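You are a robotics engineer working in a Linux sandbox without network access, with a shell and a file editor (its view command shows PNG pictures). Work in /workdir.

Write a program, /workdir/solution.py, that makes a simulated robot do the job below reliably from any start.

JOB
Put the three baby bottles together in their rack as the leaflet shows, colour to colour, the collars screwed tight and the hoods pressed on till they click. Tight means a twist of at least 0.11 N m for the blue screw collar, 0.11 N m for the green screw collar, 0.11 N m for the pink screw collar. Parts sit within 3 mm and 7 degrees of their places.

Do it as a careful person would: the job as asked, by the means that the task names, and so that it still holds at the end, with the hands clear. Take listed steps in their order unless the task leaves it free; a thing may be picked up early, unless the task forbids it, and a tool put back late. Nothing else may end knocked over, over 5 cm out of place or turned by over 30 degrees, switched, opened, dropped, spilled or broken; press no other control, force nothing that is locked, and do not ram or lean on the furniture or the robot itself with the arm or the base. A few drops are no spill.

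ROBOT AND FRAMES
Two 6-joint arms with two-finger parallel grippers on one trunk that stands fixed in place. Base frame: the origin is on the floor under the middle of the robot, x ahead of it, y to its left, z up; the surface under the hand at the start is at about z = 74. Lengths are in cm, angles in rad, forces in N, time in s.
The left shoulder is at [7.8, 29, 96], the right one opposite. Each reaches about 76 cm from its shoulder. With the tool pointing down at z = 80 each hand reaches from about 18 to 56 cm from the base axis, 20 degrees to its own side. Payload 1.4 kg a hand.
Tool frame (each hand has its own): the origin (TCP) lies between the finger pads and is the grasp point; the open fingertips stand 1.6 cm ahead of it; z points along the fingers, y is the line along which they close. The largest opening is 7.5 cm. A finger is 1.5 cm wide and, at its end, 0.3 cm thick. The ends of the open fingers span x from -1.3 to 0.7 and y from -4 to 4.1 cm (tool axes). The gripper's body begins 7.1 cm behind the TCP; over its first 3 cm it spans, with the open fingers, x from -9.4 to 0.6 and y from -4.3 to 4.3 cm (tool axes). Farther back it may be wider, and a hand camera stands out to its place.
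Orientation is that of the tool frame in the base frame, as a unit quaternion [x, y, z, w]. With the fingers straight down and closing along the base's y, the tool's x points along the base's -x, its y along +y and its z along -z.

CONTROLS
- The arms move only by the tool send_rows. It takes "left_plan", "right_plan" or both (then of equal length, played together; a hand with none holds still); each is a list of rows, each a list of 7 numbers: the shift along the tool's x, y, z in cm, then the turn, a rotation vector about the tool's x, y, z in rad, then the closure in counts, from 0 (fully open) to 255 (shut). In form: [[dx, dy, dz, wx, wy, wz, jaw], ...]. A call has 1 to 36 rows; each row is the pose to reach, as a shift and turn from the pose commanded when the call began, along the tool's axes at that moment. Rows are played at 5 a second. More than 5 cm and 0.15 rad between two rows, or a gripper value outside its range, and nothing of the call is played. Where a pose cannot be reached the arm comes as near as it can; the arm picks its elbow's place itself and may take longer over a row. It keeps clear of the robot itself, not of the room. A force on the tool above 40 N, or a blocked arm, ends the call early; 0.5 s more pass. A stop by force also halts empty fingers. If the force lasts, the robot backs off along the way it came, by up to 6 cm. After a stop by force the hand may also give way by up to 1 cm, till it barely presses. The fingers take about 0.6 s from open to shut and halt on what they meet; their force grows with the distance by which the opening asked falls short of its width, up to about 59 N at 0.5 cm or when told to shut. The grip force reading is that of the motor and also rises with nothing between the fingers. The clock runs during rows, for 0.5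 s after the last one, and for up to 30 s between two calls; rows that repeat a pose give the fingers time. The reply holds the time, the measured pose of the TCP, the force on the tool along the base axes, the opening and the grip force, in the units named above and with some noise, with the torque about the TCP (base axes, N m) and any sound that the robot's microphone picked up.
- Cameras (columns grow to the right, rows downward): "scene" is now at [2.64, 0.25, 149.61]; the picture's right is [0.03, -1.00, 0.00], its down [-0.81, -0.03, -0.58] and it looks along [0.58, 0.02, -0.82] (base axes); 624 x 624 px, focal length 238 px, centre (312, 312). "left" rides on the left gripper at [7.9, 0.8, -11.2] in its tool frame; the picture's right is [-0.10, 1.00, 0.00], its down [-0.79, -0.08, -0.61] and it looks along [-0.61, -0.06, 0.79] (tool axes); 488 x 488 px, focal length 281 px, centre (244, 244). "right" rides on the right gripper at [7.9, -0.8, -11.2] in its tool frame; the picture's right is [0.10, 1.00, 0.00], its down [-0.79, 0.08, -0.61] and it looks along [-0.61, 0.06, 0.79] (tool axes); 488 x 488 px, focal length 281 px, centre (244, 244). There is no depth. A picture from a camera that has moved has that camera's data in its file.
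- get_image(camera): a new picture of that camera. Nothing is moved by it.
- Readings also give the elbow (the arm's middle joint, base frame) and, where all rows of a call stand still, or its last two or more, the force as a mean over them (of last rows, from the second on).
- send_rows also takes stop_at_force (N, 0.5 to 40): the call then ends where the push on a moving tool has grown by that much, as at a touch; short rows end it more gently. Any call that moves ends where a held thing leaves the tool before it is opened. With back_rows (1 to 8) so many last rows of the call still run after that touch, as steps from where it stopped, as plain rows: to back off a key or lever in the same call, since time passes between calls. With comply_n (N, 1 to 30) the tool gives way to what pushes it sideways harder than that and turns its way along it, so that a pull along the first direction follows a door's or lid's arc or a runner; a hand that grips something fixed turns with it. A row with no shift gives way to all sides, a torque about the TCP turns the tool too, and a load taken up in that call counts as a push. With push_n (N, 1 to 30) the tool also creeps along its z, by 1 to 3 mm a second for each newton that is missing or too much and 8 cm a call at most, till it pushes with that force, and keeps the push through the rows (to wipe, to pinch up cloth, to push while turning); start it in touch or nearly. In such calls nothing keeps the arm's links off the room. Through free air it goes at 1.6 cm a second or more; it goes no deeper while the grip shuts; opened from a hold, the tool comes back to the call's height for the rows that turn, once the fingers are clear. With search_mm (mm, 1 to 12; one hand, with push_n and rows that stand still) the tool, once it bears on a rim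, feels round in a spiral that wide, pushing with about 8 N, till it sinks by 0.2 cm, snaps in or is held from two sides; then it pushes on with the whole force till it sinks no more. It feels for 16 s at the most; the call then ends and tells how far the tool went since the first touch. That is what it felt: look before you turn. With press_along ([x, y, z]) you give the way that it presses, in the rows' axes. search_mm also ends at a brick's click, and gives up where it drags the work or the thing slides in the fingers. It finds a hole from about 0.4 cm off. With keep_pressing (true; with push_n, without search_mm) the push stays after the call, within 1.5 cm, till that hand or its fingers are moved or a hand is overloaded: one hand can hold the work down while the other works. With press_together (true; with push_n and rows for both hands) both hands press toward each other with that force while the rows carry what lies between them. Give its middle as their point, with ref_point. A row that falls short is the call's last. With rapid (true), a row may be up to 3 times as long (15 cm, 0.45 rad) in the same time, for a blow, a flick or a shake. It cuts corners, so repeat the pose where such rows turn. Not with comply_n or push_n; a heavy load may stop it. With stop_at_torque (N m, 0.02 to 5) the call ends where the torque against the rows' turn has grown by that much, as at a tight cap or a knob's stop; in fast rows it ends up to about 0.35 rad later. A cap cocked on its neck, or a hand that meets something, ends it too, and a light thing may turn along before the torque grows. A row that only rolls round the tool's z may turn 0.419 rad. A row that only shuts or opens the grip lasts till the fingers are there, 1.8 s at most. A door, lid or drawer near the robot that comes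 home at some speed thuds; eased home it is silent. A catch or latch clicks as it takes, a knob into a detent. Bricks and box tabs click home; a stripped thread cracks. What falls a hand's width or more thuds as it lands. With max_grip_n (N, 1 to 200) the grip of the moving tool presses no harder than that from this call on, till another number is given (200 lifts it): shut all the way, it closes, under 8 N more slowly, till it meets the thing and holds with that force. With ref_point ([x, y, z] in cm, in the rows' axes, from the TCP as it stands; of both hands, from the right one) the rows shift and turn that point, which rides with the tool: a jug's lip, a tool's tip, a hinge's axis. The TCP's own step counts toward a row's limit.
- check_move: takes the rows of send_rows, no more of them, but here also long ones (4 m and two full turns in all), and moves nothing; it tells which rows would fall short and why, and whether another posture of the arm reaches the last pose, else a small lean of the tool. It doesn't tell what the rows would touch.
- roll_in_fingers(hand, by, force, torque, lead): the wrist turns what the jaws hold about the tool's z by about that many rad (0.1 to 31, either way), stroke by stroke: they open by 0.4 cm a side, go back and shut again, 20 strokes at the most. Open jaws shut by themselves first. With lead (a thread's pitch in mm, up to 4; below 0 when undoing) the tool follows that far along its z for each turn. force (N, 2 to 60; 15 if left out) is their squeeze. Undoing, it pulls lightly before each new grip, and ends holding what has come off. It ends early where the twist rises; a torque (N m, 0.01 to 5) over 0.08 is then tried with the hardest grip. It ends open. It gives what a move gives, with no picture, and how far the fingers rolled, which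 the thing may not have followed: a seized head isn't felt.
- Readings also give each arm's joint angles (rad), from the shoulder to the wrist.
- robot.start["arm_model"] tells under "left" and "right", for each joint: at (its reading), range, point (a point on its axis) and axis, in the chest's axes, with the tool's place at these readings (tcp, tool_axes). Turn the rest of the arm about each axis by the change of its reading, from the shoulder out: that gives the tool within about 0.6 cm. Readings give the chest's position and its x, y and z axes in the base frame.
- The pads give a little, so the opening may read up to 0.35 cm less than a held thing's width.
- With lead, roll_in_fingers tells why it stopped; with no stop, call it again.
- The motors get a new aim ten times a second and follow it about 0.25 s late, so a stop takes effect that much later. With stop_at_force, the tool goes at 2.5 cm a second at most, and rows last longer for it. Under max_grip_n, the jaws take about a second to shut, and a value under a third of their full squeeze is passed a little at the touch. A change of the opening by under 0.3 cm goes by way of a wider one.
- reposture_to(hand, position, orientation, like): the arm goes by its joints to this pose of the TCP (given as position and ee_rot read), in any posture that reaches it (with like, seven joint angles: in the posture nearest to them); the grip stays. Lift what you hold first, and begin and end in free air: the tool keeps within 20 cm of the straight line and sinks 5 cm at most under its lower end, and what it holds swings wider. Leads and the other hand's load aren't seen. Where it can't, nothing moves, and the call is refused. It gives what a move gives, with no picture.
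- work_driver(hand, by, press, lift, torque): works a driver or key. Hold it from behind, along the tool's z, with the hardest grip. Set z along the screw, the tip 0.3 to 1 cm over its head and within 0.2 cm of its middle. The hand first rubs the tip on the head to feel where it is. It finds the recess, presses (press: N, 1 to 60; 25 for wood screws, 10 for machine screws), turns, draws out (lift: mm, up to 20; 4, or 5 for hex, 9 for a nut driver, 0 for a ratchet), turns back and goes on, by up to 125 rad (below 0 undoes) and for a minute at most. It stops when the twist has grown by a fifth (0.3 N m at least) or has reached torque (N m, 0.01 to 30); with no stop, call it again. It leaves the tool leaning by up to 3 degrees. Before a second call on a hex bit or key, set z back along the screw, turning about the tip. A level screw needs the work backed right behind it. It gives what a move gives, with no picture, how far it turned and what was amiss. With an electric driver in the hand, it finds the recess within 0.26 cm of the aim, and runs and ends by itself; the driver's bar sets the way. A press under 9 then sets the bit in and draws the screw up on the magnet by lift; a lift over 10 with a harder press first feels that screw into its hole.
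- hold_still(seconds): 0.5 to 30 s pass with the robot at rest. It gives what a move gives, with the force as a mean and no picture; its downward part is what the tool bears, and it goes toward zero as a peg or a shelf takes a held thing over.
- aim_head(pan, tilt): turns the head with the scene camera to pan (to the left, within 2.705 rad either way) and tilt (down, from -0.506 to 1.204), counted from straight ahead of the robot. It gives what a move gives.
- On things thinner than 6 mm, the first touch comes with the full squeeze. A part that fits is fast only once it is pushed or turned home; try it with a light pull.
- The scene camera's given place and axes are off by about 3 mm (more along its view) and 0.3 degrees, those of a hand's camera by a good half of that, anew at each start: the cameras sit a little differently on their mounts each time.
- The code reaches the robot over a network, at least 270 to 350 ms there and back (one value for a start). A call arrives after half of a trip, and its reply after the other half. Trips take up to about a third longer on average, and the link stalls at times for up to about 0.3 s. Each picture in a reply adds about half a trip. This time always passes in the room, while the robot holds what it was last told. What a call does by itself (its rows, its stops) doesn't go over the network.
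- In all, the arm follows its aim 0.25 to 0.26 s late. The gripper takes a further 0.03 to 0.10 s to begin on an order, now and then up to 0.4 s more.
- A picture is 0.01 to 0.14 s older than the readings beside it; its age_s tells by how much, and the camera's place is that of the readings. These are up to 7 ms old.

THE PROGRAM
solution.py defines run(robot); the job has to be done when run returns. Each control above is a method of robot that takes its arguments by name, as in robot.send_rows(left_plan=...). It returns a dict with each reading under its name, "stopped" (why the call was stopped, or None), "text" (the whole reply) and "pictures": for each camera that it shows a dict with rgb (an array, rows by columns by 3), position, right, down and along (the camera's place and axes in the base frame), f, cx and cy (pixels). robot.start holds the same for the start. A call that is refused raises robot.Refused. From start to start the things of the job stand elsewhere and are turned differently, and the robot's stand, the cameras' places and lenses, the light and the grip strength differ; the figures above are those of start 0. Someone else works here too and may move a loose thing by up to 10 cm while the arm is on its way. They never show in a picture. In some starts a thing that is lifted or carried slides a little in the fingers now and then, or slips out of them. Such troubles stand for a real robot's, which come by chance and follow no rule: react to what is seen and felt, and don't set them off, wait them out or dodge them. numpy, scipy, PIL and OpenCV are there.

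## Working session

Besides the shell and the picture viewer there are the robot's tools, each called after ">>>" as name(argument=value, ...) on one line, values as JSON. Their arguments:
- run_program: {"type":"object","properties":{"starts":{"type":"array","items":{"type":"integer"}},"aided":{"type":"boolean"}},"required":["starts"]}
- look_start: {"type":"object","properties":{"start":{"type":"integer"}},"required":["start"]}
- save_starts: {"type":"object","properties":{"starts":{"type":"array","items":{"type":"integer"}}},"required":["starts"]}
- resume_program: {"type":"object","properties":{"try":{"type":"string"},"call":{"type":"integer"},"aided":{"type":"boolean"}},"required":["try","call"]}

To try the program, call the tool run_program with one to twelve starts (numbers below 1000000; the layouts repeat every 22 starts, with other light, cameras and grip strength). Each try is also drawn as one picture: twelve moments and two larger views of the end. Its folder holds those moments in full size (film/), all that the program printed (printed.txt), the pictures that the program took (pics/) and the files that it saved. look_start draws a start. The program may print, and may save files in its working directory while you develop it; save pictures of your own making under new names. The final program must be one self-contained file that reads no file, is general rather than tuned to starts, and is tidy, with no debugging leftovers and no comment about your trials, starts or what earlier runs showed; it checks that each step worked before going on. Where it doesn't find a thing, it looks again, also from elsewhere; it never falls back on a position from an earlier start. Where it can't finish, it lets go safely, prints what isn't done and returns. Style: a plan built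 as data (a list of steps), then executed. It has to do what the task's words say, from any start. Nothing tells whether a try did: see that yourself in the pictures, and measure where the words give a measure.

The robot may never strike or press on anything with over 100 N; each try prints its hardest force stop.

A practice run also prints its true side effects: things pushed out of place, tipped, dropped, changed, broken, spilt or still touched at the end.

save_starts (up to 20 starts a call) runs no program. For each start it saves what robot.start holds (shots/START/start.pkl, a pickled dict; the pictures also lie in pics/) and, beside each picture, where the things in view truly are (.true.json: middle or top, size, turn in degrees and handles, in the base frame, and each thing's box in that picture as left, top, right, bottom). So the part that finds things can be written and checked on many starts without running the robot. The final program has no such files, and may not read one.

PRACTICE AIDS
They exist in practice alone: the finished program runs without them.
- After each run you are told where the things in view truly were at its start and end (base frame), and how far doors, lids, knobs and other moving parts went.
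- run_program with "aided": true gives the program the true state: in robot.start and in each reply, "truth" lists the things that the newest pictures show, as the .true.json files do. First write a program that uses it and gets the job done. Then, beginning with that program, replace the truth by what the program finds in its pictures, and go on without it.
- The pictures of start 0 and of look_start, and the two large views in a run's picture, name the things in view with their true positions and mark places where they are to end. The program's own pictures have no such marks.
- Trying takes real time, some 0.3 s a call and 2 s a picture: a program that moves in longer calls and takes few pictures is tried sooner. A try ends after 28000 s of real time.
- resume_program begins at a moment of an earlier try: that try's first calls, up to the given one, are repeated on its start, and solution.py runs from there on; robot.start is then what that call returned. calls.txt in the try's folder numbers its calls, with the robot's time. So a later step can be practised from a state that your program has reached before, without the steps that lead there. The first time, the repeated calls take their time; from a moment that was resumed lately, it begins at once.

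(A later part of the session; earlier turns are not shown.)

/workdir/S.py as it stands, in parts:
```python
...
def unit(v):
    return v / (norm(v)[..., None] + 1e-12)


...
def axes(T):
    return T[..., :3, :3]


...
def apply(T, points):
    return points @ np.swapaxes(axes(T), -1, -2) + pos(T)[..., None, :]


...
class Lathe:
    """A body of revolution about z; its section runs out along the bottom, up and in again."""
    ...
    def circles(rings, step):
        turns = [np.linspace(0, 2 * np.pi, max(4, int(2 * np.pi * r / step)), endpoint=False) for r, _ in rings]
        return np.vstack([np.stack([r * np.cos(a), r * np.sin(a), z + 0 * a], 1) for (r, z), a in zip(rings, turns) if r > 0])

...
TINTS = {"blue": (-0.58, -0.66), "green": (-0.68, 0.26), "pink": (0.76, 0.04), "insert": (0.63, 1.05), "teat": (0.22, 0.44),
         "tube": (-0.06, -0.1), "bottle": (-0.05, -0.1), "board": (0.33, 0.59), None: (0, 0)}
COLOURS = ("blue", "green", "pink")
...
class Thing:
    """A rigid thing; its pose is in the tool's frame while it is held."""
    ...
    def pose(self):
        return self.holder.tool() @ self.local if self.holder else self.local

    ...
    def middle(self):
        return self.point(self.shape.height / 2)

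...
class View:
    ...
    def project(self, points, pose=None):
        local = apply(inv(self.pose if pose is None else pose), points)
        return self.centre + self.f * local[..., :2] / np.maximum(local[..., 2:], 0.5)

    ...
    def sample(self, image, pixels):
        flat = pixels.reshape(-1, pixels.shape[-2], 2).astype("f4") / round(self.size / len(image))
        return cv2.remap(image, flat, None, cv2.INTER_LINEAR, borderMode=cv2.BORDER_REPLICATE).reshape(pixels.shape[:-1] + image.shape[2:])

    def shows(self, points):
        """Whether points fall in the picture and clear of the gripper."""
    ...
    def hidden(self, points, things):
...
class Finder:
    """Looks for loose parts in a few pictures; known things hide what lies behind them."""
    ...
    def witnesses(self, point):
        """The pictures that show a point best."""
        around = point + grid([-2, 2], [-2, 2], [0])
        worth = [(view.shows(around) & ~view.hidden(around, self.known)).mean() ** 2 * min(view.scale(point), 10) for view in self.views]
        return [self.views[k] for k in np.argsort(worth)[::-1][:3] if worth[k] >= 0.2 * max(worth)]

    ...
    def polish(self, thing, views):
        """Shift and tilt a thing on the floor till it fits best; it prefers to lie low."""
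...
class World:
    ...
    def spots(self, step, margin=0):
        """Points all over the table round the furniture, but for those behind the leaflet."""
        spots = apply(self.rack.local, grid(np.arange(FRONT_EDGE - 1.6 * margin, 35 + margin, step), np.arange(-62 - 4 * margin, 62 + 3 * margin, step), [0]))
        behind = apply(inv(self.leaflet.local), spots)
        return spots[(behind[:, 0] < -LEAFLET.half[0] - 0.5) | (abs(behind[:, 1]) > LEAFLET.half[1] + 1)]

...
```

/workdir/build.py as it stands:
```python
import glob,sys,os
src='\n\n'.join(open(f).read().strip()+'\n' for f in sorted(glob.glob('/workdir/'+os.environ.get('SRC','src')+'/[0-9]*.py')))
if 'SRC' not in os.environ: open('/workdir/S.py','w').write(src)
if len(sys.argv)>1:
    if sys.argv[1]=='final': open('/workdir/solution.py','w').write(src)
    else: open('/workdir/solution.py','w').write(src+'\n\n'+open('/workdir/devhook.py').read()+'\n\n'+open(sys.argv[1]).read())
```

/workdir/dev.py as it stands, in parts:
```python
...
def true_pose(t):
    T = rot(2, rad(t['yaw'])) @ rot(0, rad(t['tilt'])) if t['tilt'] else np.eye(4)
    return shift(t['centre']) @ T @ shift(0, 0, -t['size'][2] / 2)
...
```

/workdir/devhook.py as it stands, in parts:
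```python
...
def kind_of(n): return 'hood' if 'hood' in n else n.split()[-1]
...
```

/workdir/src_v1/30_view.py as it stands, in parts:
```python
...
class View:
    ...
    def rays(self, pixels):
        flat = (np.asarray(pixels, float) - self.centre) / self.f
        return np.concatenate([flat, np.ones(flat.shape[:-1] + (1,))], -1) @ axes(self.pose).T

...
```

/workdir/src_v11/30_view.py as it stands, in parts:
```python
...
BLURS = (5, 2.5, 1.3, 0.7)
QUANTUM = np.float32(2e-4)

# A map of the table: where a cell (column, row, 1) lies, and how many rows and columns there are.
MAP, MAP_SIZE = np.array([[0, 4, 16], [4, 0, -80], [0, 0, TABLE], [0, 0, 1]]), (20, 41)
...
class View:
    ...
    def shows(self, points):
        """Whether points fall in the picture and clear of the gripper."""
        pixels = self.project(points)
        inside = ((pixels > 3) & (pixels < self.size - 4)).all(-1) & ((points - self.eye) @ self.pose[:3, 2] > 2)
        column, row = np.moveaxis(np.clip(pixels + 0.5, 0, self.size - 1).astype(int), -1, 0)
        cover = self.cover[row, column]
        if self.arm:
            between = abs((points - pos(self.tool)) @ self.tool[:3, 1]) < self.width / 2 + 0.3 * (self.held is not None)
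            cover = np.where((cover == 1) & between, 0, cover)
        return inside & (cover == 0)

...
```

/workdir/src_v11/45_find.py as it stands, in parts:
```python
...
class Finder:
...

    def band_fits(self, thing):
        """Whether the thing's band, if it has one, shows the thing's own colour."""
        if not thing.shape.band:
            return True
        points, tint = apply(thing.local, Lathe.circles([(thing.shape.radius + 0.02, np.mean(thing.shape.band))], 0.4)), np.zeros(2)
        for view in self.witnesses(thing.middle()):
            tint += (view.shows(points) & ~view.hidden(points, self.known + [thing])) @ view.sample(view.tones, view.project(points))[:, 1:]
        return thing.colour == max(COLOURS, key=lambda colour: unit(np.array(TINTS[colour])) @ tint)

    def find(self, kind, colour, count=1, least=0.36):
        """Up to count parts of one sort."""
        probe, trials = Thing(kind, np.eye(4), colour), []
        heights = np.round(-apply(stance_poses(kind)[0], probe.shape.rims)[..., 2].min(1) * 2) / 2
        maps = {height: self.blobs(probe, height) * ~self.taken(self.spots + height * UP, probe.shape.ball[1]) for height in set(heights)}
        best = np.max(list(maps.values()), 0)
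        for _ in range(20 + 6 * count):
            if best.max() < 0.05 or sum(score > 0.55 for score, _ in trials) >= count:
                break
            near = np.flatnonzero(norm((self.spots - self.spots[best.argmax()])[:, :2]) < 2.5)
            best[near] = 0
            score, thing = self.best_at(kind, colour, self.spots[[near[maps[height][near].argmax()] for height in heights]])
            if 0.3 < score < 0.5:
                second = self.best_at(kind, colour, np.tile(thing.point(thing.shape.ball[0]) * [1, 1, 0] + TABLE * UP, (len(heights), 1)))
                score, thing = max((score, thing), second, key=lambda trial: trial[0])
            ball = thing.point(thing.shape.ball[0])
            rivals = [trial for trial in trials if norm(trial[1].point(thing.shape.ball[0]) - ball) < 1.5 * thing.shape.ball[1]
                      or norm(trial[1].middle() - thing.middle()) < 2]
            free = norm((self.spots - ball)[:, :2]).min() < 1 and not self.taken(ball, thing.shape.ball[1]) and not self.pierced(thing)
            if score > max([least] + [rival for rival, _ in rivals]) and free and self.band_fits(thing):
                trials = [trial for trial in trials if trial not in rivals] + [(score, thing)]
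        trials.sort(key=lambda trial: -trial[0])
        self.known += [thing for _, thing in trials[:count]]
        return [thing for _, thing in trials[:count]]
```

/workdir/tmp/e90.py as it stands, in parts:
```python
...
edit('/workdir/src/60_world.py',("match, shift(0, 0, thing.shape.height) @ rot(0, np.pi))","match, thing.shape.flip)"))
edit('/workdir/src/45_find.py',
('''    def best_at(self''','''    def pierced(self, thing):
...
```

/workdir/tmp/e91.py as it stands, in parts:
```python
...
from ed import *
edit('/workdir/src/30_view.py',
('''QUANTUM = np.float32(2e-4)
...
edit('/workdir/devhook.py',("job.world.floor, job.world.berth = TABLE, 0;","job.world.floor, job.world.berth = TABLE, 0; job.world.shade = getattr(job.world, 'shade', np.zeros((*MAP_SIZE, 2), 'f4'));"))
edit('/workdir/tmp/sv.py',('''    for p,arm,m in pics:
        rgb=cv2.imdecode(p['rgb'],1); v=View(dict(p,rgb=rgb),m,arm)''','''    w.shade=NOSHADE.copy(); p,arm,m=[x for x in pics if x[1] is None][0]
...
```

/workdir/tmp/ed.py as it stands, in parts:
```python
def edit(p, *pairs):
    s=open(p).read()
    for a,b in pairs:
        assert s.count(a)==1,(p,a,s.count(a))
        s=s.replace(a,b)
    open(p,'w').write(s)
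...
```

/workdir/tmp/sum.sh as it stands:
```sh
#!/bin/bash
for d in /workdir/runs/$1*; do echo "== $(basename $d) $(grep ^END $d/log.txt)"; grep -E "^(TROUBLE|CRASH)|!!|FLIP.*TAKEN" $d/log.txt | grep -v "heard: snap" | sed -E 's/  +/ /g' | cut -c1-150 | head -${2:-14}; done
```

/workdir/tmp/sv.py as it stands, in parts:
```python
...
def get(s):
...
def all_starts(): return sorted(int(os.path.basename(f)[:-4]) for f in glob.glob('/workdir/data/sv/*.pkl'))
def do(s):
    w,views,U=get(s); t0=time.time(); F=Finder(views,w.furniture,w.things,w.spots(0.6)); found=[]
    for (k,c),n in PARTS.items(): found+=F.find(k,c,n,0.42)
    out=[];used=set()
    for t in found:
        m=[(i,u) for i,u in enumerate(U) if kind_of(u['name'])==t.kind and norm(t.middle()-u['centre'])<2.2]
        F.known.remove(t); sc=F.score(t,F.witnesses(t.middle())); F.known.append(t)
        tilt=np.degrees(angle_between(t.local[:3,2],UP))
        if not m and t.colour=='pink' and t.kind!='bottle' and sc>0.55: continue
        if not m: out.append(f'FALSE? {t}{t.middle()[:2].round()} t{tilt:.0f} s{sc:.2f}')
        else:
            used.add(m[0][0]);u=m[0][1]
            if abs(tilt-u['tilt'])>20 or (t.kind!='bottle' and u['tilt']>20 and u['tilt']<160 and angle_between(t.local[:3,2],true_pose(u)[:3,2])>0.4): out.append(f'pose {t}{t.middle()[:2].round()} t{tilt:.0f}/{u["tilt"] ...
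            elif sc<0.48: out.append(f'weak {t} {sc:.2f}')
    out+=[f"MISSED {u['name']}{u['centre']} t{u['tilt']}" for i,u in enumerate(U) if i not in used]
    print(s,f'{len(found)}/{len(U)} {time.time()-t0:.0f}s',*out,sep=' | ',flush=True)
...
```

View /workdir/tmp/m.png

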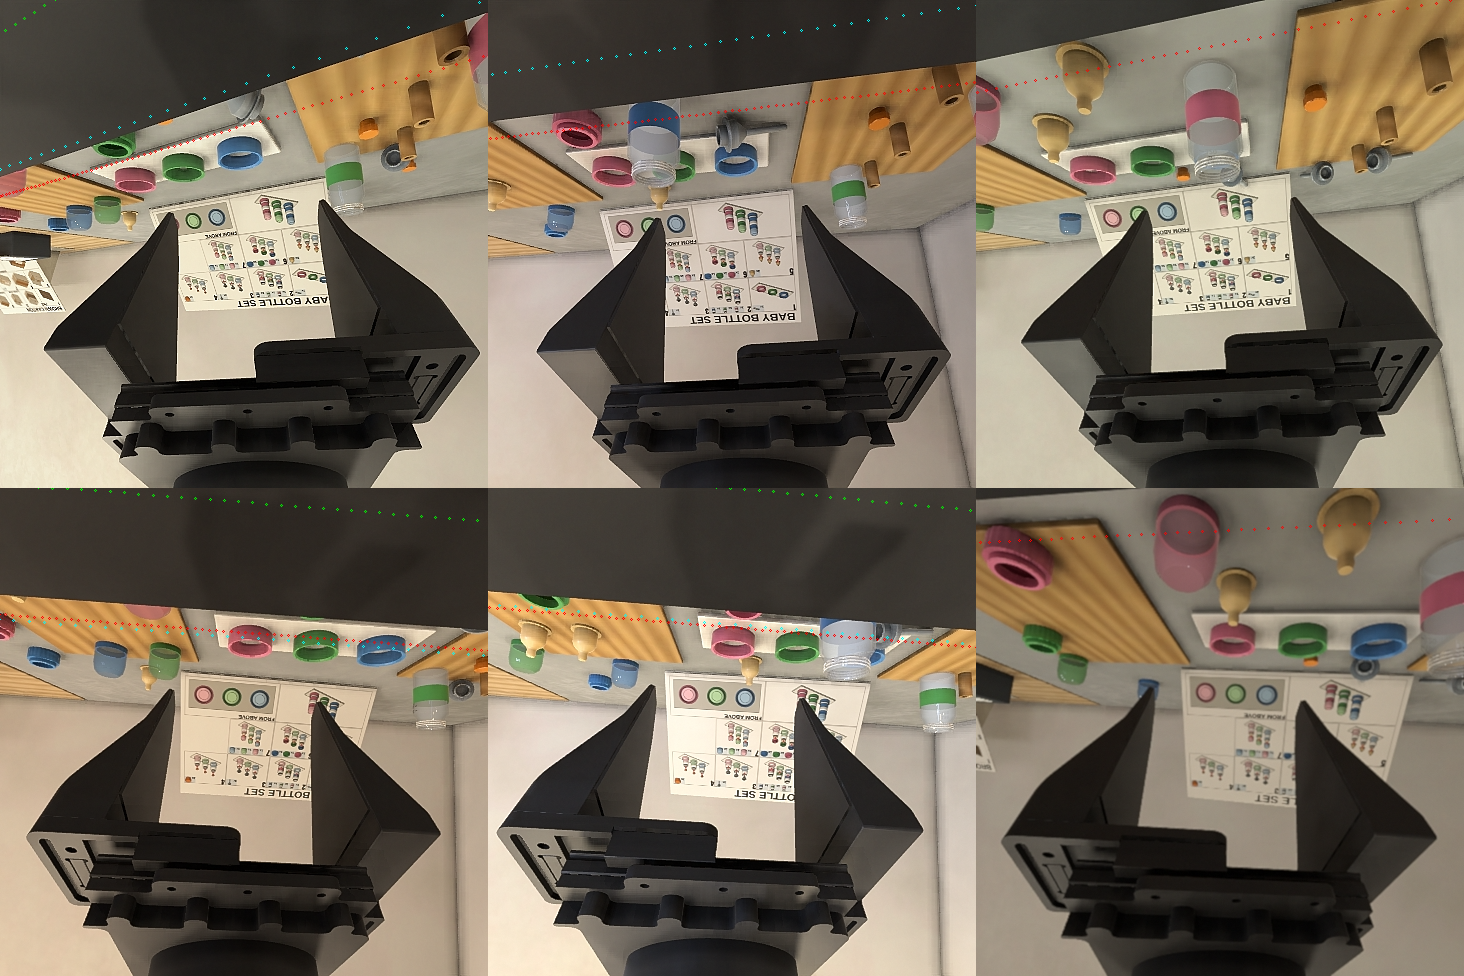

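```bash
cd /workdir/tmp; cat > t252c.py <<'EOF'
from sv import *
A=[];B=[]
for s,k,pxs in ((252,6,[(100,143),(400,45)]),(252,12,[(100,113),(400,130)]),(248,6,[(100,113),(400,72)]),(248,12,[(100,113),(400,134)]),(256,6,[(20,38),(150,12)]),(256,12,[(10,9)])):
    v=get(s)[1][k]
    for px in pxs:
        col=v.tones[max(px[1]-9,0):px[1]+10,px[0],0]; r=max(px[1]-9,0)+np.diff(col).argmax()+.5
        d=axes(v.pose)@np.r_[(np.array([px[0],r])-v.centre)/v.f,1]; n=unit(np.array([-d[2],d[0]])); A.append(n); B.append(n@v.eye[[0,2]])
A=np.array(A);B=np.array(B); x=np.linalg.lstsq(A,B)[0]; print(x,A@x-B)
EOF
python3 t252c.py
cat > tcol.py <<'EOF'
from sv import *
for s in all_starts()[int(sys.argv[1])::2]:
    w,views,U=get(s); F=Finder(views,w.furniture,w.things,w.spots(3)); out=[]
    for u in U:
        k=kind_of(u['name'])
        if k in ('collar','hood'):
            c=u['name'].split()[0]; t=Thing(k,true_pose(u),c); W=F.witnesses(t.middle()); F.polish(t,W); F.polish(t,W)
            P=apply(t.local,t.shape.skin); T=[]
            for v in W:
                m=v.shows(P)&~v.hidden(P,F.known+[t]); T.append(v.sample(v.tones,v.project(P))[m,1:])
            T=np.vstack(T).mean(0); d=[unit(np.array(TINTS[o]))@T for o in COLOURS]; own=d.pop(COLOURS.index(c))
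            out.append(f'{c[0]}{k[0]} {own:.2f}/{max(d):.2f}')
    print(s,*out,sep=' | ',flush=True)
EOF
(python3 tcol.py 0 > a.txt & python3 tcol.py 1 > b.txt; wait); sort -n a.txt b.txt
```

```text
[16.1  85.89] [ 0.23  0.25  0.14  0.16 -0.4  -0.16 -0.06 -0.29  0.12  0.16 -0.15]
0 | bc 0.88/0.30 | bh 0.19/0.03 | gc 0.75/0.22 | gh 0.32/0.07
1 | bc 0.96/0.36 | bh 0.22/0.03 | gc 0.73/0.28 | gh 0.36/0.08
2 | bc 0.82/0.26 | bh 0.26/0.04 | gc 0.70/0.16 | gh 0.35/0.15
3 | bc 0.87/0.34 | bh 0.27/0.07 | gc 0.72/0.14 | gh 0.29/0.10
4 | bc 0.92/0.32 | bh 0.34/0.06 | gc 0.66/0.12 | gh 0.27/0.02
5 | bc 0.85/0.26 | bh 0.38/0.08 | gc 0.72/0.20 | gh 0.35/0.17
6 | bc 0.87/0.31 | bh 0.40/0.10 | gc 0.67/0.12 | gh 0.34/0.13 | pc 0.77/-0.56
7 | bc 0.75/0.25 | bh 0.16/0.02 | gc 0.74/0.30 | gh 0.26/-0.11
8 | bc 0.90/0.34 | bh 0.40/0.10 | gc 0.53/0.15 | gh 0.35/0.09
9 | bc 0.79/0.29 | bh 0.15/0.03 | gc 0.62/0.23 | gh 0.30/-0.09 | pc 0.60/-0.43
10 | bc 0.93/0.34 | bh 0.22/0.04 | gc 0.73/0.29 | gh 0.27/-0.06
11 | bc 0.76/0.23 | bh 0.42/0.10 | gc 0.77/0.34 | gh 0.31/0.11 | pc 0.72/-0.52
12 | bc 0.76/0.27 | bh 0.20/0.06 | gc 0.69/0.11 | gh 0.37/0.10
13 | bc 0.83/0.26 | bh 0.19/0.03 | gc 0.58/0.20 | gh 0.36/0.15
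14 | bc 0.72/0.23 | bh 0.38/0.09 | gc 0.72/0.19 | gh 0.31/0.06
15 | bc 0.94/0.36 | bh 0.29/0.07 | gc 0.78/0.29 | gh 0.29/0.04
16 | bc 0.92/0.32 | bh 0.33/0.08 | gc 0.64/0.24 | gh 0.22/0.01
17 | bc 0.87/0.31 | bh 0.31/0.07 | gc 0.65/0.11 | gh 0.27/-0.02
18 | bc 0.79/0.26 | bh 0.21/0.04 | gc 0.58/0.17 | gh 0.27/0.08
19 | bc 0.84/0.29 | bh 0.40/0.11 | gc 0.66/0.18 | gh 0.28/-0.08
20 | bc 0.85/0.29 | bh 0.27/0.06 | gc 0.74/0.30 | gh 0.24/-0.10
21 | bc 0.72/0.27 | bh 0.26/0.07 | gc 0.81/0.27 | gh 0.31/-0.06
22 | bc 0.86/0.32 | bh 0.24/0.06 | gc 0.77/0.17 | gh 0.34/0.06
23 | bc 0.85/0.27 | bh 0.20/0.02 | gc 0.73/0.29 | gh 0.32/0.07
24 | bc 0.89/0.33 | bh 0.26/0.06 | gc 0.78/0.20 | gh 0.25/0.09
25 | bc 0.93/0.34 | bh 0.30/0.06 | gc 0.67/0.15 | gh 0.33/0.14
27 | bc 0.83/0.27 | bh 0.37/0.08 | gc 0.78/0.24 | gh 0.30/0.14
28 | bc 0.81/0.35 | bh 0.38/0.10 | gc 0.68/0.11 | gh 0.34/0.11 | pc 0.75/-0.55
29 | bc 0.80/0.28 | bh 0.19/0.02 | gc 0.74/0.32 | gh 0.28/-0.08
31 | bc 0.83/0.28 | bh 0.25/0.04 | gc 0.64/0.21 | gh 0.33/0.05 | pc 0.66/-0.49
33 | bc 0.75/0.25 | bh 0.36/0.10 | gc 0.79/0.31 | gh 0.31/0.09 | pc 0.83/-0.62
34 | bc 0.90/0.29 | bh 0.32/0.06 | gc 0.73/0.19 | gh 0.37/0.19
36 | bc 0.76/0.25 | bh 0.43/0.11 | gc 0.73/0.21 | gh 0.32/0.08
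50 | bc 0.81/0.28 | bh 0.40/0.09 | gc 0.71/0.13 | gh 0.33/0.14 | pc 0.75/-0.54
55 | bc 0.75/0.25 | bh 0.36/0.09 | gc 0.75/0.25 | gh 0.29/0.06 | pc 0.53/-0.35
63 | bc 0.85/0.29 | bh 0.42/0.11 | gc 0.65/0.17 | gh 0.28/-0.05
243 | bc 0.87/0.29 | bh 0.14/-0.03 | gc 0.74/0.30 | gh 0.33/0.05
244 | bc 0.78/0.27 | bh 0.20/0.04 | gc 0.71/0.13 | gh 0.26/0.08
247 | bc 0.87/0.29 | bh 0.37/0.08 | gc 0.75/0.23 | gh 0.33/0.14
248 | bc 0.82/0.28 | bh 0.41/0.10 | gc 0.52/0.10 | gh 0.34/0.13 | pc 0.53/-0.39
252 | bc 0.92/0.34 | bh 0.22/0.04 | gc 0.38/0.14 | gh 0.29/-0.05
256 | bc 0.76/0.26 | bh 0.39/0.10 | gc 0.71/0.16 | gh 0.31/0.03
258 | bc 0.89/0.30 | bh 0.32/0.07 | gc 0.68/0.26 | gh 0.22/0.01
260 | bc 0.94/0.36 | bh 0.31/0.07 | gc 0.61/0.18 | gh 0.29/0.11
261 | bc 0.85/0.28 | bh 0.38/0.10 | gc 0.67/0.21 | gh 0.26/-0.02
264 | bc 0.85/0.30 | bh 0.29/0.06 | gc 0.73/0.19 | gh 0.33/0.08
```

```bash
cd /workdir; cat > tmp/e93.py <<'EOF'
from ed import edit
edit('/workdir/src/30_view.py',
('''QUANTUM = np.float32(2e-4)
''','''QUANTUM = np.float32(2e-4)
TRUNK_EDGE = np.array([16.4, 0, 86.0])
'''),
('''        """Whether points fall in the picture and clear of the gripper."""
        pixels = self.project(points)
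        inside = ((pixels > 3) & (pixels < self.size - 4)).all(-1) & ((points - self.eye) @ self.pose[:3, 2] > 2)
''','''        """Whether points fall in the picture, clear of the gripper and of the trunk's front edge."""
        pixels, rays, (ahead, _, down) = self.project(points), points - self.eye, TRUNK_EDGE - self.eye
        inside = ((pixels > 3) & (pixels < self.size - 4)).all(-1) & (rays @ self.pose[:3, 2] > 2)
        if ahead > 0:
            inside &= (rays[..., 0] < ahead) | (rays[..., 2] * ahead > rays[..., 0] * down)
'''))
edit('/workdir/src/45_find.py',
('''    def band_fits(self, thing):
        """Whether the thing's band, if it has one, shows the thing's own colour."""
        if not thing.shape.band:
            return True
        points, tint = apply(thing.local, Lathe.circles([(thing.shape.radius + 0.02, np.mean(thing.shape.band))], 0.4)), np.zeros(2)
''','''    def colour_fits(self, thing):
        """Whether a coloured part, or its band if it has one, shows its own colour rather than another."""
        if not thing.colour:
            return True
        shape, tint = thing.shape, np.zeros(2)
        points = apply(thing.local, Lathe.circles([(shape.radius + 0.02, np.mean(shape.band))], 0.4) if shape.band else shape.skin)
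'''),
('self.band_fits(thing)','self.colour_fits(thing)'))
edit('/workdir/tmp/sv.py',
("            if abs(tilt-u['tilt'])>20 or","            if t.colour and not u['name'].startswith(t.colour): out.append(f'COLOUR {t}')\n            if abs(tilt-u['tilt'])>20 or"))
EOF
cd tmp; python3 e93.py; cd ..; timeout 570 bash tmp/svall.sh > tmp/sv4.txt; cat tmp/sv4.txt
```

```text
0 | 18/16 10s
1 | 18/16 10s
2 | 18/16 17s
3 | 18/16 23s | weak teat 0.43
4 | 18/16 9s
5 | 18/16 13s
6 | 18/17 23s | pose tube[22. 25.] t84/84
7 | 18/16 31s | pose insert[62. 45.] t74/180 | weak tube 0.41
8 | 18/16 11s
9 | 18/17 33s
10 | 18/16 20s | pose tube[28. 10.] t78/78
11 | 18/17 11s | pose insert[29. 36.] t0/180
12 | 18/16 52s | weak green bottle 0.46 | weak pink bottle 0.48
13 | 18/16 11s
14 | 18/16 20s | weak tube 0.48
15 | 18/16 12s | pose tube[53. 25.] t78/78
16 | 18/16 18s | weak teat 0.46
17 | 18/16 29s
18 | 18/16 25s
19 | 18/16 42s | weak pink bottle 0.46
20 | 18/16 19s
21 | 18/16 36s
22 | 18/16 26s
23 | 18/16 11s | pose insert[ 62. -15.] t74/0 | pose insert[60. -0.] t74/0
24 | 18/16 20s | weak tube 0.45
25 | 18/16 17s
27 | 18/16 11s
28 | 18/17 33s | pose insert[21. 35.] t180/0 | pose tube[21. 25.] t84/84
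29 | 18/16 21s | pose insert[63. 45.] t74/180 | weak tube 0.44
31 | 18/17 19s
33 | 18/17 29s
34 | 18/16 11s
36 | 18/16 20s | weak tube 0.47
50 | 18/17 18s | pose insert[21. 35.] t180/0 | pose tube[22. 25.] t85/84
55 | 18/17 21s | pose insert[58. 13.] t59/0 | weak teat 0.46 | weak teat 0.44
63 | 18/16 25s | pose insert[62. 13.] t74/0 | pose insert[70. 60.] t74/0 | weak pink bottle 0.43
243 | 18/16 17s
244 | 17/16 29s | MISSED vent tube[60.2, 27.5, 76.1] t78
247 | 18/16 12s
248 | 18/17 27s | pose insert[36. 42.] t57/0 | pose tube[21. 25.] t85/84
252 | 18/16 37s | pose tube[28. 10.] t78/78
256 | 18/16 29s | weak tube 0.47
258 | 18/16 10s
260 | 18/16 10s
261 | 18/16 11s | pose insert[69. 59.] t74/0
264 | 18/16 13s
```

```bash
cd /workdir; cp -r src src_v12; python3 build.py tmp/none.py
```

```text
(no output)
```

>>> run_program(starts=[267,268,271,272,273,274,275,276,277,279])

```text
start 267: the program ran to its end; ended at 2322 s after 1097 calls; force stops 0; side effects: none; picture: runs/066_start267/film.png
truly, at the start (base frame, cm): blue baby bottle middle [57.0, 6.1, 78.9], turned 0.0 degrees; vent tube middle [35.0, 28.7, 76.1], turned -42.0 degrees; vent insert middle [37.6, -1.0, 74.9], turned 62.0 degrees; bottle teat middle [30.2, -7.4, 76.3], turned 20.0 degrees; green baby bottle middle [44.9, 41.3, 78.9], turned 50.0 degrees; vent tube middle [37.2, 15.1, 76.1], turned 12.0 degrees; vent insert middle [52.9, 11.6, 75.7], turned 168.0 degrees; bottle teat middle [27.0, -30.8, 76.8], turned 144.0 degrees; pink baby bottle middle [29.2, 12.0, 79.7], turned 164.0 degrees; vent tube middle [43.5, 31.3, 76.1], turned 134.0 degrees; vent insert middle [38.0, 43.3, 74.9], turned 99.0 degrees; bottle teat middle [50.6, -39.3, 77.1], turned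 133.0 degrees; blue screw collar middle [60.6, -41.9, 75.7], turned 72.0 degrees; blue teat hood middle [51.9, -47.4, 77.2], turned 26.0 degrees; green screw collar middle [37.2, -36.2, 76.1], turned -65.0 degrees; green teat hood middle [56.6, -19.1, 76.4], turned -52.0 degrees
truly, at the end (base frame, cm): blue baby bottle middle [47.8, 2.2, 79.7], turned -15.0 degrees; vent tube middle [47.2, -6.9, 81.3], turned -79.0 degrees; vent insert middle [47.1, -6.9, 85.8], turned 163.0 degrees; bottle teat middle [30.2, -7.4, 76.3], turned 20.0 degrees; green baby bottle middle [47.2, -7.0, 79.7], turned 134.0 degrees; vent tube middle [40.4, 3.7, 75.6], turned 69.0 degrees; vent insert middle [46.6, 2.1, 76.2], turned 94.0 degrees; bottle teat middle [27.0, -30.8, 76.8], turned 144.0 degrees; pink baby bottle middle [46.5, -16.1, 79.7], turned 123.0 degrees; vent tube middle [46.5, -16.2, 81.3], turned 26.0 degrees; bottle teat middle [47.2, -6.9, 87.1], turned -29.0 degrees; blue screw collar middle [60.6, -41.9, 75.7], turned 72.0 degrees; blue teat hood middle [51.9, -47.4, 77.2], turned 27.0 degrees; green screw collar middle [47.2, -7.0, 84.8], turned 120.0 degrees; green teat hood middle [47.2, -7.0, 87.8], turned -33.0 degrees; pink screw collar middle [34.8, -19.2, 75.3], turned -175.0 degrees
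seat insert (blue): the insert did not stay in its seat
seat insert (blue): the insert did not stay in its seat
seat insert (pink): no insert was found for the pink bottle
seat insert (pink): no insert was found for the pink bottle
seat insert (blue): no insert was found for the blue bottle
seat insert (blue): no insert was found for the blue bottle
seat insert (pink): no insert was found for the pink bottle
seat insert (pink): no insert was found for the pink bottle
seat insert (blue): no insert was found for the blue bottle
seat insert (blue): no insert was found for the blue bottle
seat insert (pink): no insert was found for the pink bottle
seat insert (pink): no insert was found for the pink bottle
not done: seat insert (blue)
not done: seat insert (pink)
not done: seat teat (blue)
not done: seat teat (pink)
not done: seat collar (blue)
not done: seat collar (pink)
not done: screw collar (blue)
not done: screw collar (pink)
not done: seat hood (blue)
not done: seat hood (pink)
not done: press hood (blue)
not done: press hood (pink)

start 268: the program ran to its end; ended at 1353 s after 723 calls; force stops 0; side effects: none; picture: runs/066_start268/film.png
truly, at the start (base frame, cm): blue baby bottle middle [37.3, 41.9, 79.7], turned 110.0 degrees; vent tube middle [34.4, 18.0, 75.7], turned -152.0 degrees; vent insert middle [50.2, 54.9, 74.9], turned 37.0 degrees; bottle teat middle [29.3, -11.3, 76.7], turned 102.0 degrees; green baby bottle middle [29.1, 40.4, 79.7], turned -159.0 degrees; vent tube middle [30.1, 25.6, 75.7], turned -100.0 degrees; vent insert middle [38.0, 50.3, 74.9], turned -17.0 degrees; bottle teat middle [54.1, -15.8, 77.1], turned 160.0 degrees; pink baby bottle middle [66.2, 42.9, 78.9], turned -110.0 degrees; vent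 tube middle [43.4, 28.6, 76.1], turned -45.0 degrees; vent insert middle [28.7, 8.4, 74.9], turned 114.0 degrees; bottle teat middle [56.3, 5.3, 76.3], turned -23.0 degrees; blue screw collar middle [61.9, -47.4, 75.3], turned -83.0 degrees; blue teat hood middle [52.5, -24.4, 77.2], turned -3.0 degrees; green screw collar middle [35.8, -26.3, 76.1], turned 94.0 degrees; green teat hood middle [39.9, -33.6, 77.2], turned 105.0 degrees
truly, at the end (base frame, cm): blue baby bottle middle [46.2, 12.0, 79.7], turned -172.0 degrees; green baby bottle middle [46.3, 2.9, 79.7], turned -77.0 degrees; vent tube middle [46.2, 2.9, 81.3], turned -154.0 degrees; pink baby bottle middle [46.2, -6.3, 79.7], turned -43.0 degrees; vent tube middle [46.2, -6.3, 81.3], turned -46.0 degrees; blue screw collar middle [46.2, 12.0, 84.8], turned 114.0 degrees; blue teat hood middle [46.2, 12.0, 87.8], turned 30.0 degrees; green screw collar middle [46.3, 2.9, 84.8], turned -92.0 degrees; green teat hood middle [46.3, 2.9, 87.8], turned 148.0 degrees; pink screw collar middle [46.2, -6.3, 84.8], turned -48.0 degrees; pink teat hood middle [46.2, -6.3, 87.8], turned 137.0 degrees; bottle board middle [43.4, 33.3, 76.4], turned -90.0 degrees; teat board middle [41.9, -26.1, 74.4], turned -92.0 degrees

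start 271: the program ran to its end; ended at 1574 s after 806 calls; force stops 0; side effects: none; picture: runs/066_start271/film.png
truly, at the start (base frame, cm): blue baby bottle middle [46.8, 35.3, 79.7], turned -40.0 degrees; vent tube middle [59.4, 14.8, 75.7], turned 13.0 degrees; vent insert middle [31.5, -1.2, 74.9], turned -134.0 degrees; bottle teat middle [38.2, -5.5, 76.3], turned -87.0 degrees; green baby bottle middle [71.6, 36.4, 76.5], turned -85.0 degrees; vent tube middle [34.0, 22.7, 75.7], turned 139.0 degrees; vent insert middle [62.3, 44.6, 74.9], turned 82.0 degrees; pink baby bottle middle [52.4, 18.0, 79.7], turned 157.0 degrees; vent tube middle [37.3, 3.5, 75.3], turned 165.0 degrees; vent insert middle [43.9, 16.3, 75.7], turned -34.0 degrees; bottle teat middle [36.8, -12.6, 76.3], turned -11.0 degrees; blue screw collar middle [45.4, -45.8, 75.9], turned 6.0 degrees; blue teat hood middle [54.0, -24.8, 77.2], turned 153.0 degrees; green screw collar middle [78.7, -45.0, 75.3], turned -97.0 degrees; green teat hood middle [38.6, -30.2, 77.2], turned 151.0 degrees; pink screw collar middle [34.5, -19.7, 75.8], turned -51.0 degrees
truly, at the end (base frame, cm): blue baby bottle middle [51.6, 7.2, 79.7], turned 77.0 degrees; vent tube middle [51.4, -11.1, 81.3], turned -140.0 degrees; green baby bottle middle [51.4, -2.1, 79.7], turned 63.0 degrees; vent tube middle [51.7, 7.2, 81.3], turned -157.0 degrees; bottle teat middle [51.3, -2.0, 87.1], turned -104.0 degrees; pink baby bottle middle [51.4, -11.2, 79.7], turned -84.0 degrees; vent tube middle [51.3, -2.0, 81.3], turned -131.0 degrees; bottle teat middle [51.7, 7.3, 87.1], turned 166.0 degrees; blue screw collar middle [51.6, 7.2, 84.8], turned -72.0 degrees; blue teat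 hood middle [51.6, 7.2, 87.8], turned -167.0 degrees; green screw collar middle [51.4, -2.1, 84.8], turned 135.0 degrees; green teat hood middle [51.4, -2.1, 87.8], turned -173.0 degrees; pink screw collar middle [51.4, -11.2, 84.8], turned 31.0 degrees; pink teat hood middle [51.4, -11.2, 87.8], turned 114.0 degrees

start 272: the program ran to its end; ended at 1437 s after 783 calls; force stops 0; side effects: none; picture: runs/066_start272/film.png
truly, at the start (base frame, cm): blue baby bottle middle [41.1, 51.2, 79.7], turned 47.0 degrees; vent tube middle [63.3, 38.2, 75.7], turned -26.0 degrees; vent insert middle [35.6, 17.9, 74.9], turned -32.0 degrees; bottle teat middle [39.5, 10.9, 76.3], turned 167.0 degrees; green baby bottle middle [61.7, 22.0, 78.9], turned 100.0 degrees; vent tube middle [30.4, 35.9, 75.3], turned 1.0 degrees; bottle teat middle [42.5, -28.7, 77.1], turned 44.0 degrees; pink baby bottle middle [47.9, 31.8, 79.7], turned -77.0 degrees; vent tube middle [40.0, 31.9, 76.1], turned -81.0 degrees; vent insert middle [42.2, 21.0, 74.9], turned 97.0 degrees; bottle teat middle [51.4, -22.4, 77.1], turned 172.0 degrees; blue screw collar middle [48.6, -49.8, 75.3], turned 0.0 degrees; blue teat hood middle [46.7, -40.6, 76.4], turned -141.0 degrees; green screw collar middle [31.9, -18.2, 75.8], turned 62.0 degrees; green teat hood middle [40.5, -8.8, 76.9], turned -2.0 degrees; pink screw collar middle [41.6, 2.9, 75.3], turned 177.0 degrees
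truly, at the end (base frame, cm): blue baby bottle middle [51.5, 17.1, 79.7], turned 141.0 degrees; vent tube middle [51.5, 7.9, 81.3], turned 156.0 degrees; green baby bottle middle [51.5, 7.9, 79.7], turned -133.0 degrees; vent tube middle [51.4, -1.2, 81.3], turned 1.0 degrees; pink baby bottle middle [51.4, -1.3, 79.7], turned 88.0 degrees; blue screw collar middle [51.5, 17.1, 84.8], turned -162.0 degrees; blue teat hood middle [51.5, 17.1, 87.8], turned -80.0 degrees; green screw collar middle [51.5, 7.9, 84.8], turned -134.0 degrees; green teat hood middle [51.5, 7.9, 87.8], turned 45.0 degrees; pink screw collar middle [51.4, -1.3, 84.8], turned 5.0 degrees; pink teat hood middle [51.4, -1.3, 87.8], turned 44.0 degrees

start 273: the program ran to its end; ended at 1324 s after 697 calls; force stops 0; side effects: none; picture: runs/066_start273/film.png
truly, at the start (base frame, cm): blue baby bottle middle [77.1, 18.5, 78.9], turned -32.0 degrees; vent tube middle [36.9, -15.5, 75.3], turned -131.0 degrees; vent insert middle [38.5, 1.1, 75.7], turned 158.0 degrees; bottle teat middle [60.5, -26.1, 76.3], turned 10.0 degrees; green baby bottle middle [58.3, 2.2, 79.7], turned 3.0 degrees; vent tube middle [60.7, -13.5, 75.3], turned -21.0 degrees; vent insert middle [52.0, 2.2, 75.7], turned -74.0 degrees; bottle teat middle [63.4, -64.4, 76.3], turned 2.0 degrees; pink baby bottle middle [34.5, -5.7, 78.9], turned -159.0 degrees; vent tube middle [44.7, 27.2, 75.6], turned 134.0 degrees; vent insert middle [66.7, 31.7, 74.9], turned 60.0 degrees; bottle teat middle [42.4, -38.0, 77.1], turned -54.0 degrees; blue screw collar middle [40.6, -65.2, 75.3], turned 28.0 degrees; blue teat hood middle [41.3, -53.4, 77.2], turned 176.0 degrees; green screw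 collar middle [32.5, -23.5, 75.3], turned 13.0 degrees; green teat hood middle [57.0, -41.6, 77.2], turned -130.0 degrees
truly, at the end (base frame, cm): blue baby bottle middle [51.3, -7.9, 79.7], turned 71.0 degrees; vent tube middle [51.2, -17.1, 81.3], turned -128.0 degrees; bottle teat middle [51.2, -7.9, 87.1], turned 138.0 degrees; green baby bottle middle [51.2, -17.0, 79.7], turned 85.0 degrees; vent tube middle [51.1, -26.4, 81.3], turned -26.0 degrees; bottle teat middle [51.1, -26.5, 87.1], turned -177.0 degrees; pink baby bottle middle [51.1, -26.4, 79.7], turned -48.0 degrees; vent tube middle [51.2, -7.9, 81.3], turned -169.0 degrees; vent insert middle [51.3, -7.9, 85.8], turned 166.0 degrees; blue screw collar middle [51.3, -7.9, 84.8], turned -124.0 degrees; blue teat hood middle [51.3, -7.9, 87.8], turned -115.0 degrees; green screw collar middle [51.2, -17.0, 84.8], turned 155.0 degrees; green teat hood middle [51.2, -17.0, 87.8], turned -102.0 degrees; pink screw collar middle [51.1, -26.4, 84.8], turned 97.0 degrees; pink teat hood middle [51.1, -26.4, 87.8], turned -173.0 degrees

start 274: the program ran to its end; ended at 1287 s after 695 calls; force stops 0; side effects: none; picture: runs/066_start274/film.png
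truly, at the start (base frame, cm): blue baby bottle middle [56.3, 46.8, 78.9], turned -44.0 degrees; vent tube middle [55.5, 28.6, 75.7], turned -68.0 degrees; vent insert middle [43.1, 23.4, 75.7], turned 99.0 degrees; bottle teat middle [25.4, -12.9, 76.3], turned 53.0 degrees; green baby bottle middle [49.8, 19.9, 79.7], turned 13.0 degrees; vent tube middle [26.2, 21.3, 76.0], turned -65.0 degrees; vent insert middle [62.9, 30.7, 74.9], turned -14.0 degrees; bottle teat middle [28.0, -33.0, 77.1], turned -121.0 degrees; pink baby bottle middle [28.6, 31.5, 79.7], turned -105.0 degrees; vent tube middle [28.0, 10.5, 75.3], turned 171.0 degrees; vent insert middle [29.3, 3.2, 74.9], turned 11.0 degrees; bottle teat middle [60.8, -31.7, 76.3], turned -71.0 degrees; blue screw collar middle [55.6, -50.2, 75.3], turned -72.0 degrees; blue teat hood middle [49.0, -34.4, 77.2], turned -2.0 degrees; green screw collar middle [30.7, -5.0, 75.3], turned 155.0 degrees; green teat hood middle [48.0, -25.1, 77.2], turned -7.0 degrees
truly, at the end (base frame, cm): blue baby bottle middle [41.0, 7.0, 79.7], turned -103.0 degrees; vent tube middle [41.1, -11.6, 81.3], turned -99.0 degrees; green baby bottle middle [41.1, -2.2, 79.7], turned 127.0 degrees; pink baby bottle middle [41.1, -11.5, 79.7], turned -59.0 degrees; vent tube middle [41.1, -2.2, 81.3], turned -87.0 degrees; blue screw collar middle [41.0, 7.0, 84.8], turned -15.0 degrees; blue teat hood middle [41.0, 7.0, 87.8], turned 46.0 degrees; green screw collar middle [41.1, -2.2, 84.8], turned -103.0 degrees; green teat hood middle [41.1, -2.2, 87.8], turned 25.0 degrees; pink screw collar middle [41.1, -11.5, 84.8], turned 108.0 degrees; pink teat hood middle [41.1, -11.5, 87.8], turned 127.0 degrees; bottle board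 middle [38.4, 28.3, 76.4], turned -90.0 degrees; teat board middle [38.4, -32.7, 74.4], turned -90.0 degrees

start 275: the program ran to its end; ended at 1398 s after 744 calls; force stops 0; side effects: none; picture: runs/066_start275/film.png
truly, at the start (base frame, cm): blue baby bottle middle [67.0, 19.2, 76.5], turned -93.0 degrees; vent tube middle [58.9, 34.5, 75.3], turned -88.0 degrees; vent insert middle [50.6, 27.8, 75.7], turned 120.0 degrees; bottle teat middle [36.5, -44.1, 77.1], turned -137.0 degrees; green baby bottle middle [58.1, -3.4, 78.9], turned -114.0 degrees; vent tube middle [32.4, -11.1, 75.3], turned 105.0 degrees; vent insert middle [28.9, 35.1, 74.9], turned 169.0 degrees; bottle teat middle [45.8, -59.3, 76.3], turned -92.0 degrees; pink baby bottle middle [50.8, 10.5, 79.7], turned 100.0 degrees; vent tube middle [33.8, 22.2, 76.1], turned -126.0 degrees; vent insert middle [57.4, 13.1, 75.7], turned 118.0 degrees; bottle teat middle [45.6, -48.0, 77.1], turned 104.0 degrees; blue screw collar middle [35.9, -33.1, 76.1], turned -1.0 degrees; blue teat hood middle [34.7, -19.7, 76.4], turned -169.0 degrees; green screw collar middle [54.8, -63.5, 75.3], turned 33.0 degrees; green teat hood middle [37.2, -58.6, 76.4], turned 106.0 degrees
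truly, at the end (base frame, cm): blue baby bottle middle [46.2, -2.9, 79.7], turned -38.0 degrees; vent tube middle [46.2, -2.9, 81.3], turned -95.0 degrees; vent insert middle [45.8, -21.5, 85.8], turned -144.0 degrees; bottle teat middle [45.9, -21.5, 87.1], turned 40.0 degrees; green baby bottle middle [46.2, -12.3, 79.7], turned 18.0 degrees; vent tube middle [45.9, -21.5, 81.3], turned -123.0 degrees; bottle teat middle [46.2, -2.9, 87.1], turned 124.0 degrees; pink baby bottle middle [46.0, -21.5, 79.7], turned -147.0 degrees; vent tube middle [46.1, -12.2, 81.3], turned 162.0 degrees; vent insert middle [46.1, -12.3, 85.8], turned -134.0 degrees; bottle teat middle [46.2, -12.2, 87.1], turned -70.0 degrees; blue screw collar middle [46.2, -2.9, 84.8], turned 177.0 degrees; blue teat hood middle [46.2, -2.9, 87.8], turned -157.0 degrees; green screw collar middle [46.2, -12.3, 84.8], turned -133.0 degrees; green teat hood middle [46.2, -12.3, 87.8], turned 170.0 degrees; pink screw collar middle [46.0, -21.5, 84.8], turned -143.0 degrees

start 276: the program ran to its end; ended at 1372 s after 734 calls; force stops 0; side effects: none; picture: runs/066_start276/film.png
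truly, at the start (base frame, cm): blue baby bottle middle [71.4, 20.9, 76.5], turned -92.0 degrees; vent tube middle [42.4, -8.1, 75.3], turned 176.0 degrees; vent insert middle [33.5, -2.1, 74.9], turned -10.0 degrees; green baby bottle middle [67.1, 34.9, 78.9], turned 76.0 degrees; vent tube middle [44.6, 7.9, 76.1], turned -48.0 degrees; vent insert middle [37.6, -9.8, 74.9], turned -7.0 degrees; bottle teat middle [34.9, -39.6, 77.1], turned 77.0 degrees; pink baby bottle middle [47.5, 39.7, 78.9], turned -179.0 degrees; vent tube middle [68.3, 9.7, 75.3], turned -172.0 degrees; vent insert middle [39.4, -26.6, 74.9], turned -99.0 degrees; bottle teat middle [32.8, -58.4, 76.8], turned 77.0 degrees; blue screw collar middle [58.5, -42.9, 76.1], turned -85.0 degrees; blue teat hood middle [57.0, -55.2, 77.2], turned 169.0 degrees; green screw collar middle [40.9, -50.5, 76.1], turned -73.0 degrees; pink screw collar middle [48.7, -54.5, 76.1], turned 176.0 degrees; pink teat hood middle [32.8, -26.3, 76.4], turned 121.0 degrees
truly, at the end (base frame, cm): blue baby bottle middle [51.4, -8.0, 79.7], turned 118.0 degrees; vent tube middle [51.4, -17.1, 81.3], turned -121.0 degrees; green baby bottle middle [51.4, -17.1, 79.7], turned -156.0 degrees; vent tube middle [51.5, -8.0, 81.3], turned -165.0 degrees; pink baby bottle middle [51.3, -26.2, 79.7], turned -94.0 degrees; vent tube middle [51.3, -26.3, 81.3], turned -97.0 degrees; blue screw collar middle [51.4, -8.0, 84.8], turned 96.0 degrees; blue teat hood middle [51.4, -8.0, 87.8], turned -149.0 degrees; green screw collar middle [51.4, -17.1, 84.8], turned 112.0 degrees; green teat hood middle [51.4, -17.1, 87.8], turned 86.0 degrees; pink screw collar middle [51.3, -26.2, 84.8], turned 1.0 degrees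; pink teat hood middle [51.3, -26.2, 87.8], turned 99.0 degrees

start 277: the program ran to its end; ended at 1414 s after 772 calls; force stops 0; side effects: none; picture: runs/066_start277/film.png
truly, at the start (base frame, cm): blue baby bottle middle [49.5, 19.0, 79.7], turned 10.0 degrees; vent tube middle [60.1, 13.9, 75.7], turned 32.0 degrees; bottle teat middle [64.5, -28.0, 76.9], turned -143.0 degrees; green baby bottle middle [44.6, 48.7, 78.9], turned -168.0 degrees; vent tube middle [42.7, 28.4, 76.1], turned -26.0 degrees; vent insert middle [40.2, -9.0, 74.9], turned 11.0 degrees; bottle teat middle [47.8, -47.1, 76.7], turned -92.0 degrees; pink baby bottle middle [40.2, 7.1, 78.9], turned -61.0 degrees; vent tube middle [59.3, 40.0, 75.7], turned 155.0 degrees; vent insert middle [31.2, 12.9, 74.9], turned 161.0 degrees; bottle teat middle [63.0, 2.3, 76.3], turned -161.0 degrees; blue screw collar middle [54.6, -29.6, 76.1], turned 172.0 degrees; blue teat hood middle [35.5, -39.9, 77.2], turned -33.0 degrees; green screw collar middle [31.2, -17.3, 75.3], turned 169.0 degrees; green teat hood middle [65.5, -45.3, 76.8], turned -122.0 degrees; pink screw collar middle [62.2, -14.3, 75.3], turned -155.0 degrees
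truly, at the end (base frame, cm): blue baby bottle middle [51.5, 7.1, 79.7], turned -179.0 degrees; vent tube middle [51.3, -11.3, 81.3], turned -151.0 degrees; green baby bottle middle [51.4, -2.2, 79.7], turned -60.0 degrees; vent tube middle [51.4, -2.1, 81.3], turned -57.0 degrees; pink baby bottle middle [51.3, -11.3, 79.7], turned 53.0 degrees; vent tube middle [51.6, 7.1, 81.3], turned -158.0 degrees; blue screw collar middle [51.5, 7.1, 84.8], turned 43.0 degrees; blue teat hood middle [51.5, 7.1, 87.8], turned 32.0 degrees; green screw collar middle [51.4, -2.2, 84.8], turned -41.0 degrees; green teat hood middle [51.4, -2.2, 87.8], turned -68.0 degrees; pink screw collar middle [51.3, -11.3, 84.8], turned -8.0 degrees; pink teat hood middle [51.3, -11.3, 87.8], turned -69.0 degrees

start 279: the program ran to its end; ended at 1429 s after 779 calls; force stops 0; side effects: none; picture: runs/066_start279/film.png
truly, at the start (base frame, cm): blue baby bottle middle [42.9, 41.3, 78.9], turned 114.0 degrees; vent tube middle [32.4, 24.9, 75.7], turned -22.0 degrees; vent insert middle [40.6, 26.2, 75.7], turned -88.0 degrees; bottle teat middle [40.5, -18.2, 76.3], turned -163.0 degrees; green baby bottle middle [71.7, 27.5, 76.5], turned -99.0 degrees; vent tube middle [34.2, -0.5, 75.3], turned 52.0 degrees; vent insert middle [44.1, 9.9, 74.9], turned -95.0 degrees; bottle teat middle [37.7, -8.4, 76.3], turned 178.0 degrees; pink baby bottle middle [57.8, 40.4, 78.9], turned 52.0 degrees; vent tube middle [53.0, 23.9, 76.1], turned -5.0 degrees; vent insert middle [50.8, 17.1, 75.7], turned 176.0 degrees; bottle teat middle [67.0, -53.6, 76.3], turned 85.0 degrees; blue screw collar middle [60.9, -27.7, 76.1], turned -76.0 degrees; blue teat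 hood middle [50.0, -43.4, 77.2], turned -77.0 degrees; green screw collar middle [70.9, -36.3, 75.3], turned -14.0 degrees; green teat hood middle [38.7, -50.9, 77.0], turned 13.0 degrees
truly, at the end (base frame, cm): blue baby bottle middle [51.5, 2.1, 79.7], turned -126.0 degrees; vent tube middle [51.5, 2.1, 81.3], turned 162.0 degrees; green baby bottle middle [51.5, -7.2, 79.7], turned 52.0 degrees; vent tube middle [51.4, -7.2, 81.3], turned -75.0 degrees; pink baby bottle middle [51.4, -16.3, 79.7], turned -174.0 degrees; vent tube middle [51.3, -16.2, 81.3], turned -50.0 degrees; blue screw collar middle [51.5, 2.1, 84.8], turned 83.0 degrees; blue teat hood middle [51.5, 2.1, 87.8], turned -15.0 degrees; green screw collar middle [51.5, -7.2, 84.8], turned -169.0 degrees; green teat hood middle [51.5, -7.2, 87.8], turned 117.0 degrees; pink screw collar middle [51.4, -16.3, 84.8], turned 113.0 degrees; pink teat hood middle [51.4, -16.3, 87.8], turned -92.0 degrees
```

```bash
cd /workdir; bash tmp/sum.sh 066 8
```

```text
== 066_start267 END t=2322.1 cpu=489 MB 377
 #253 t=476.5 !! heard: thud
TROUBLE seat insert blue the insert did not stay in its seat
TROUBLE seat insert blue the insert did not stay in its seat
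TROUBLE seat insert pink no insert was found for the pink bottle
TROUBLE seat insert pink no insert was found for the pink bottle
TROUBLE seat insert blue no insert was found for the blue bottle
TROUBLE seat insert blue no insert was found for the blue bottle
TROUBLE seat insert pink no insert was found for the pink bottle
== 066_start268 END t=1352.8 cpu=98 MB 265
== 066_start271 END t=1573.9 cpu=151 MB 365
== 066_start272 END t=1437.1 cpu=126 MB 264
== 066_start273 END t=1324.0 cpu=102 MB 267
== 066_start274 END t=1286.4 cpu=115 MB 289
== 066_start275 END t=1397.4 cpu=144 MB 287
 second guess FLIP insert 0.62 -> 0.91 TAKEN
== 066_start276 END t=1372.2 cpu=121 MB 271
== 066_start277 END t=1413.6 cpu=132 MB 263
== 066_start279 END t=1428.7 cpu=130 MB 288
```

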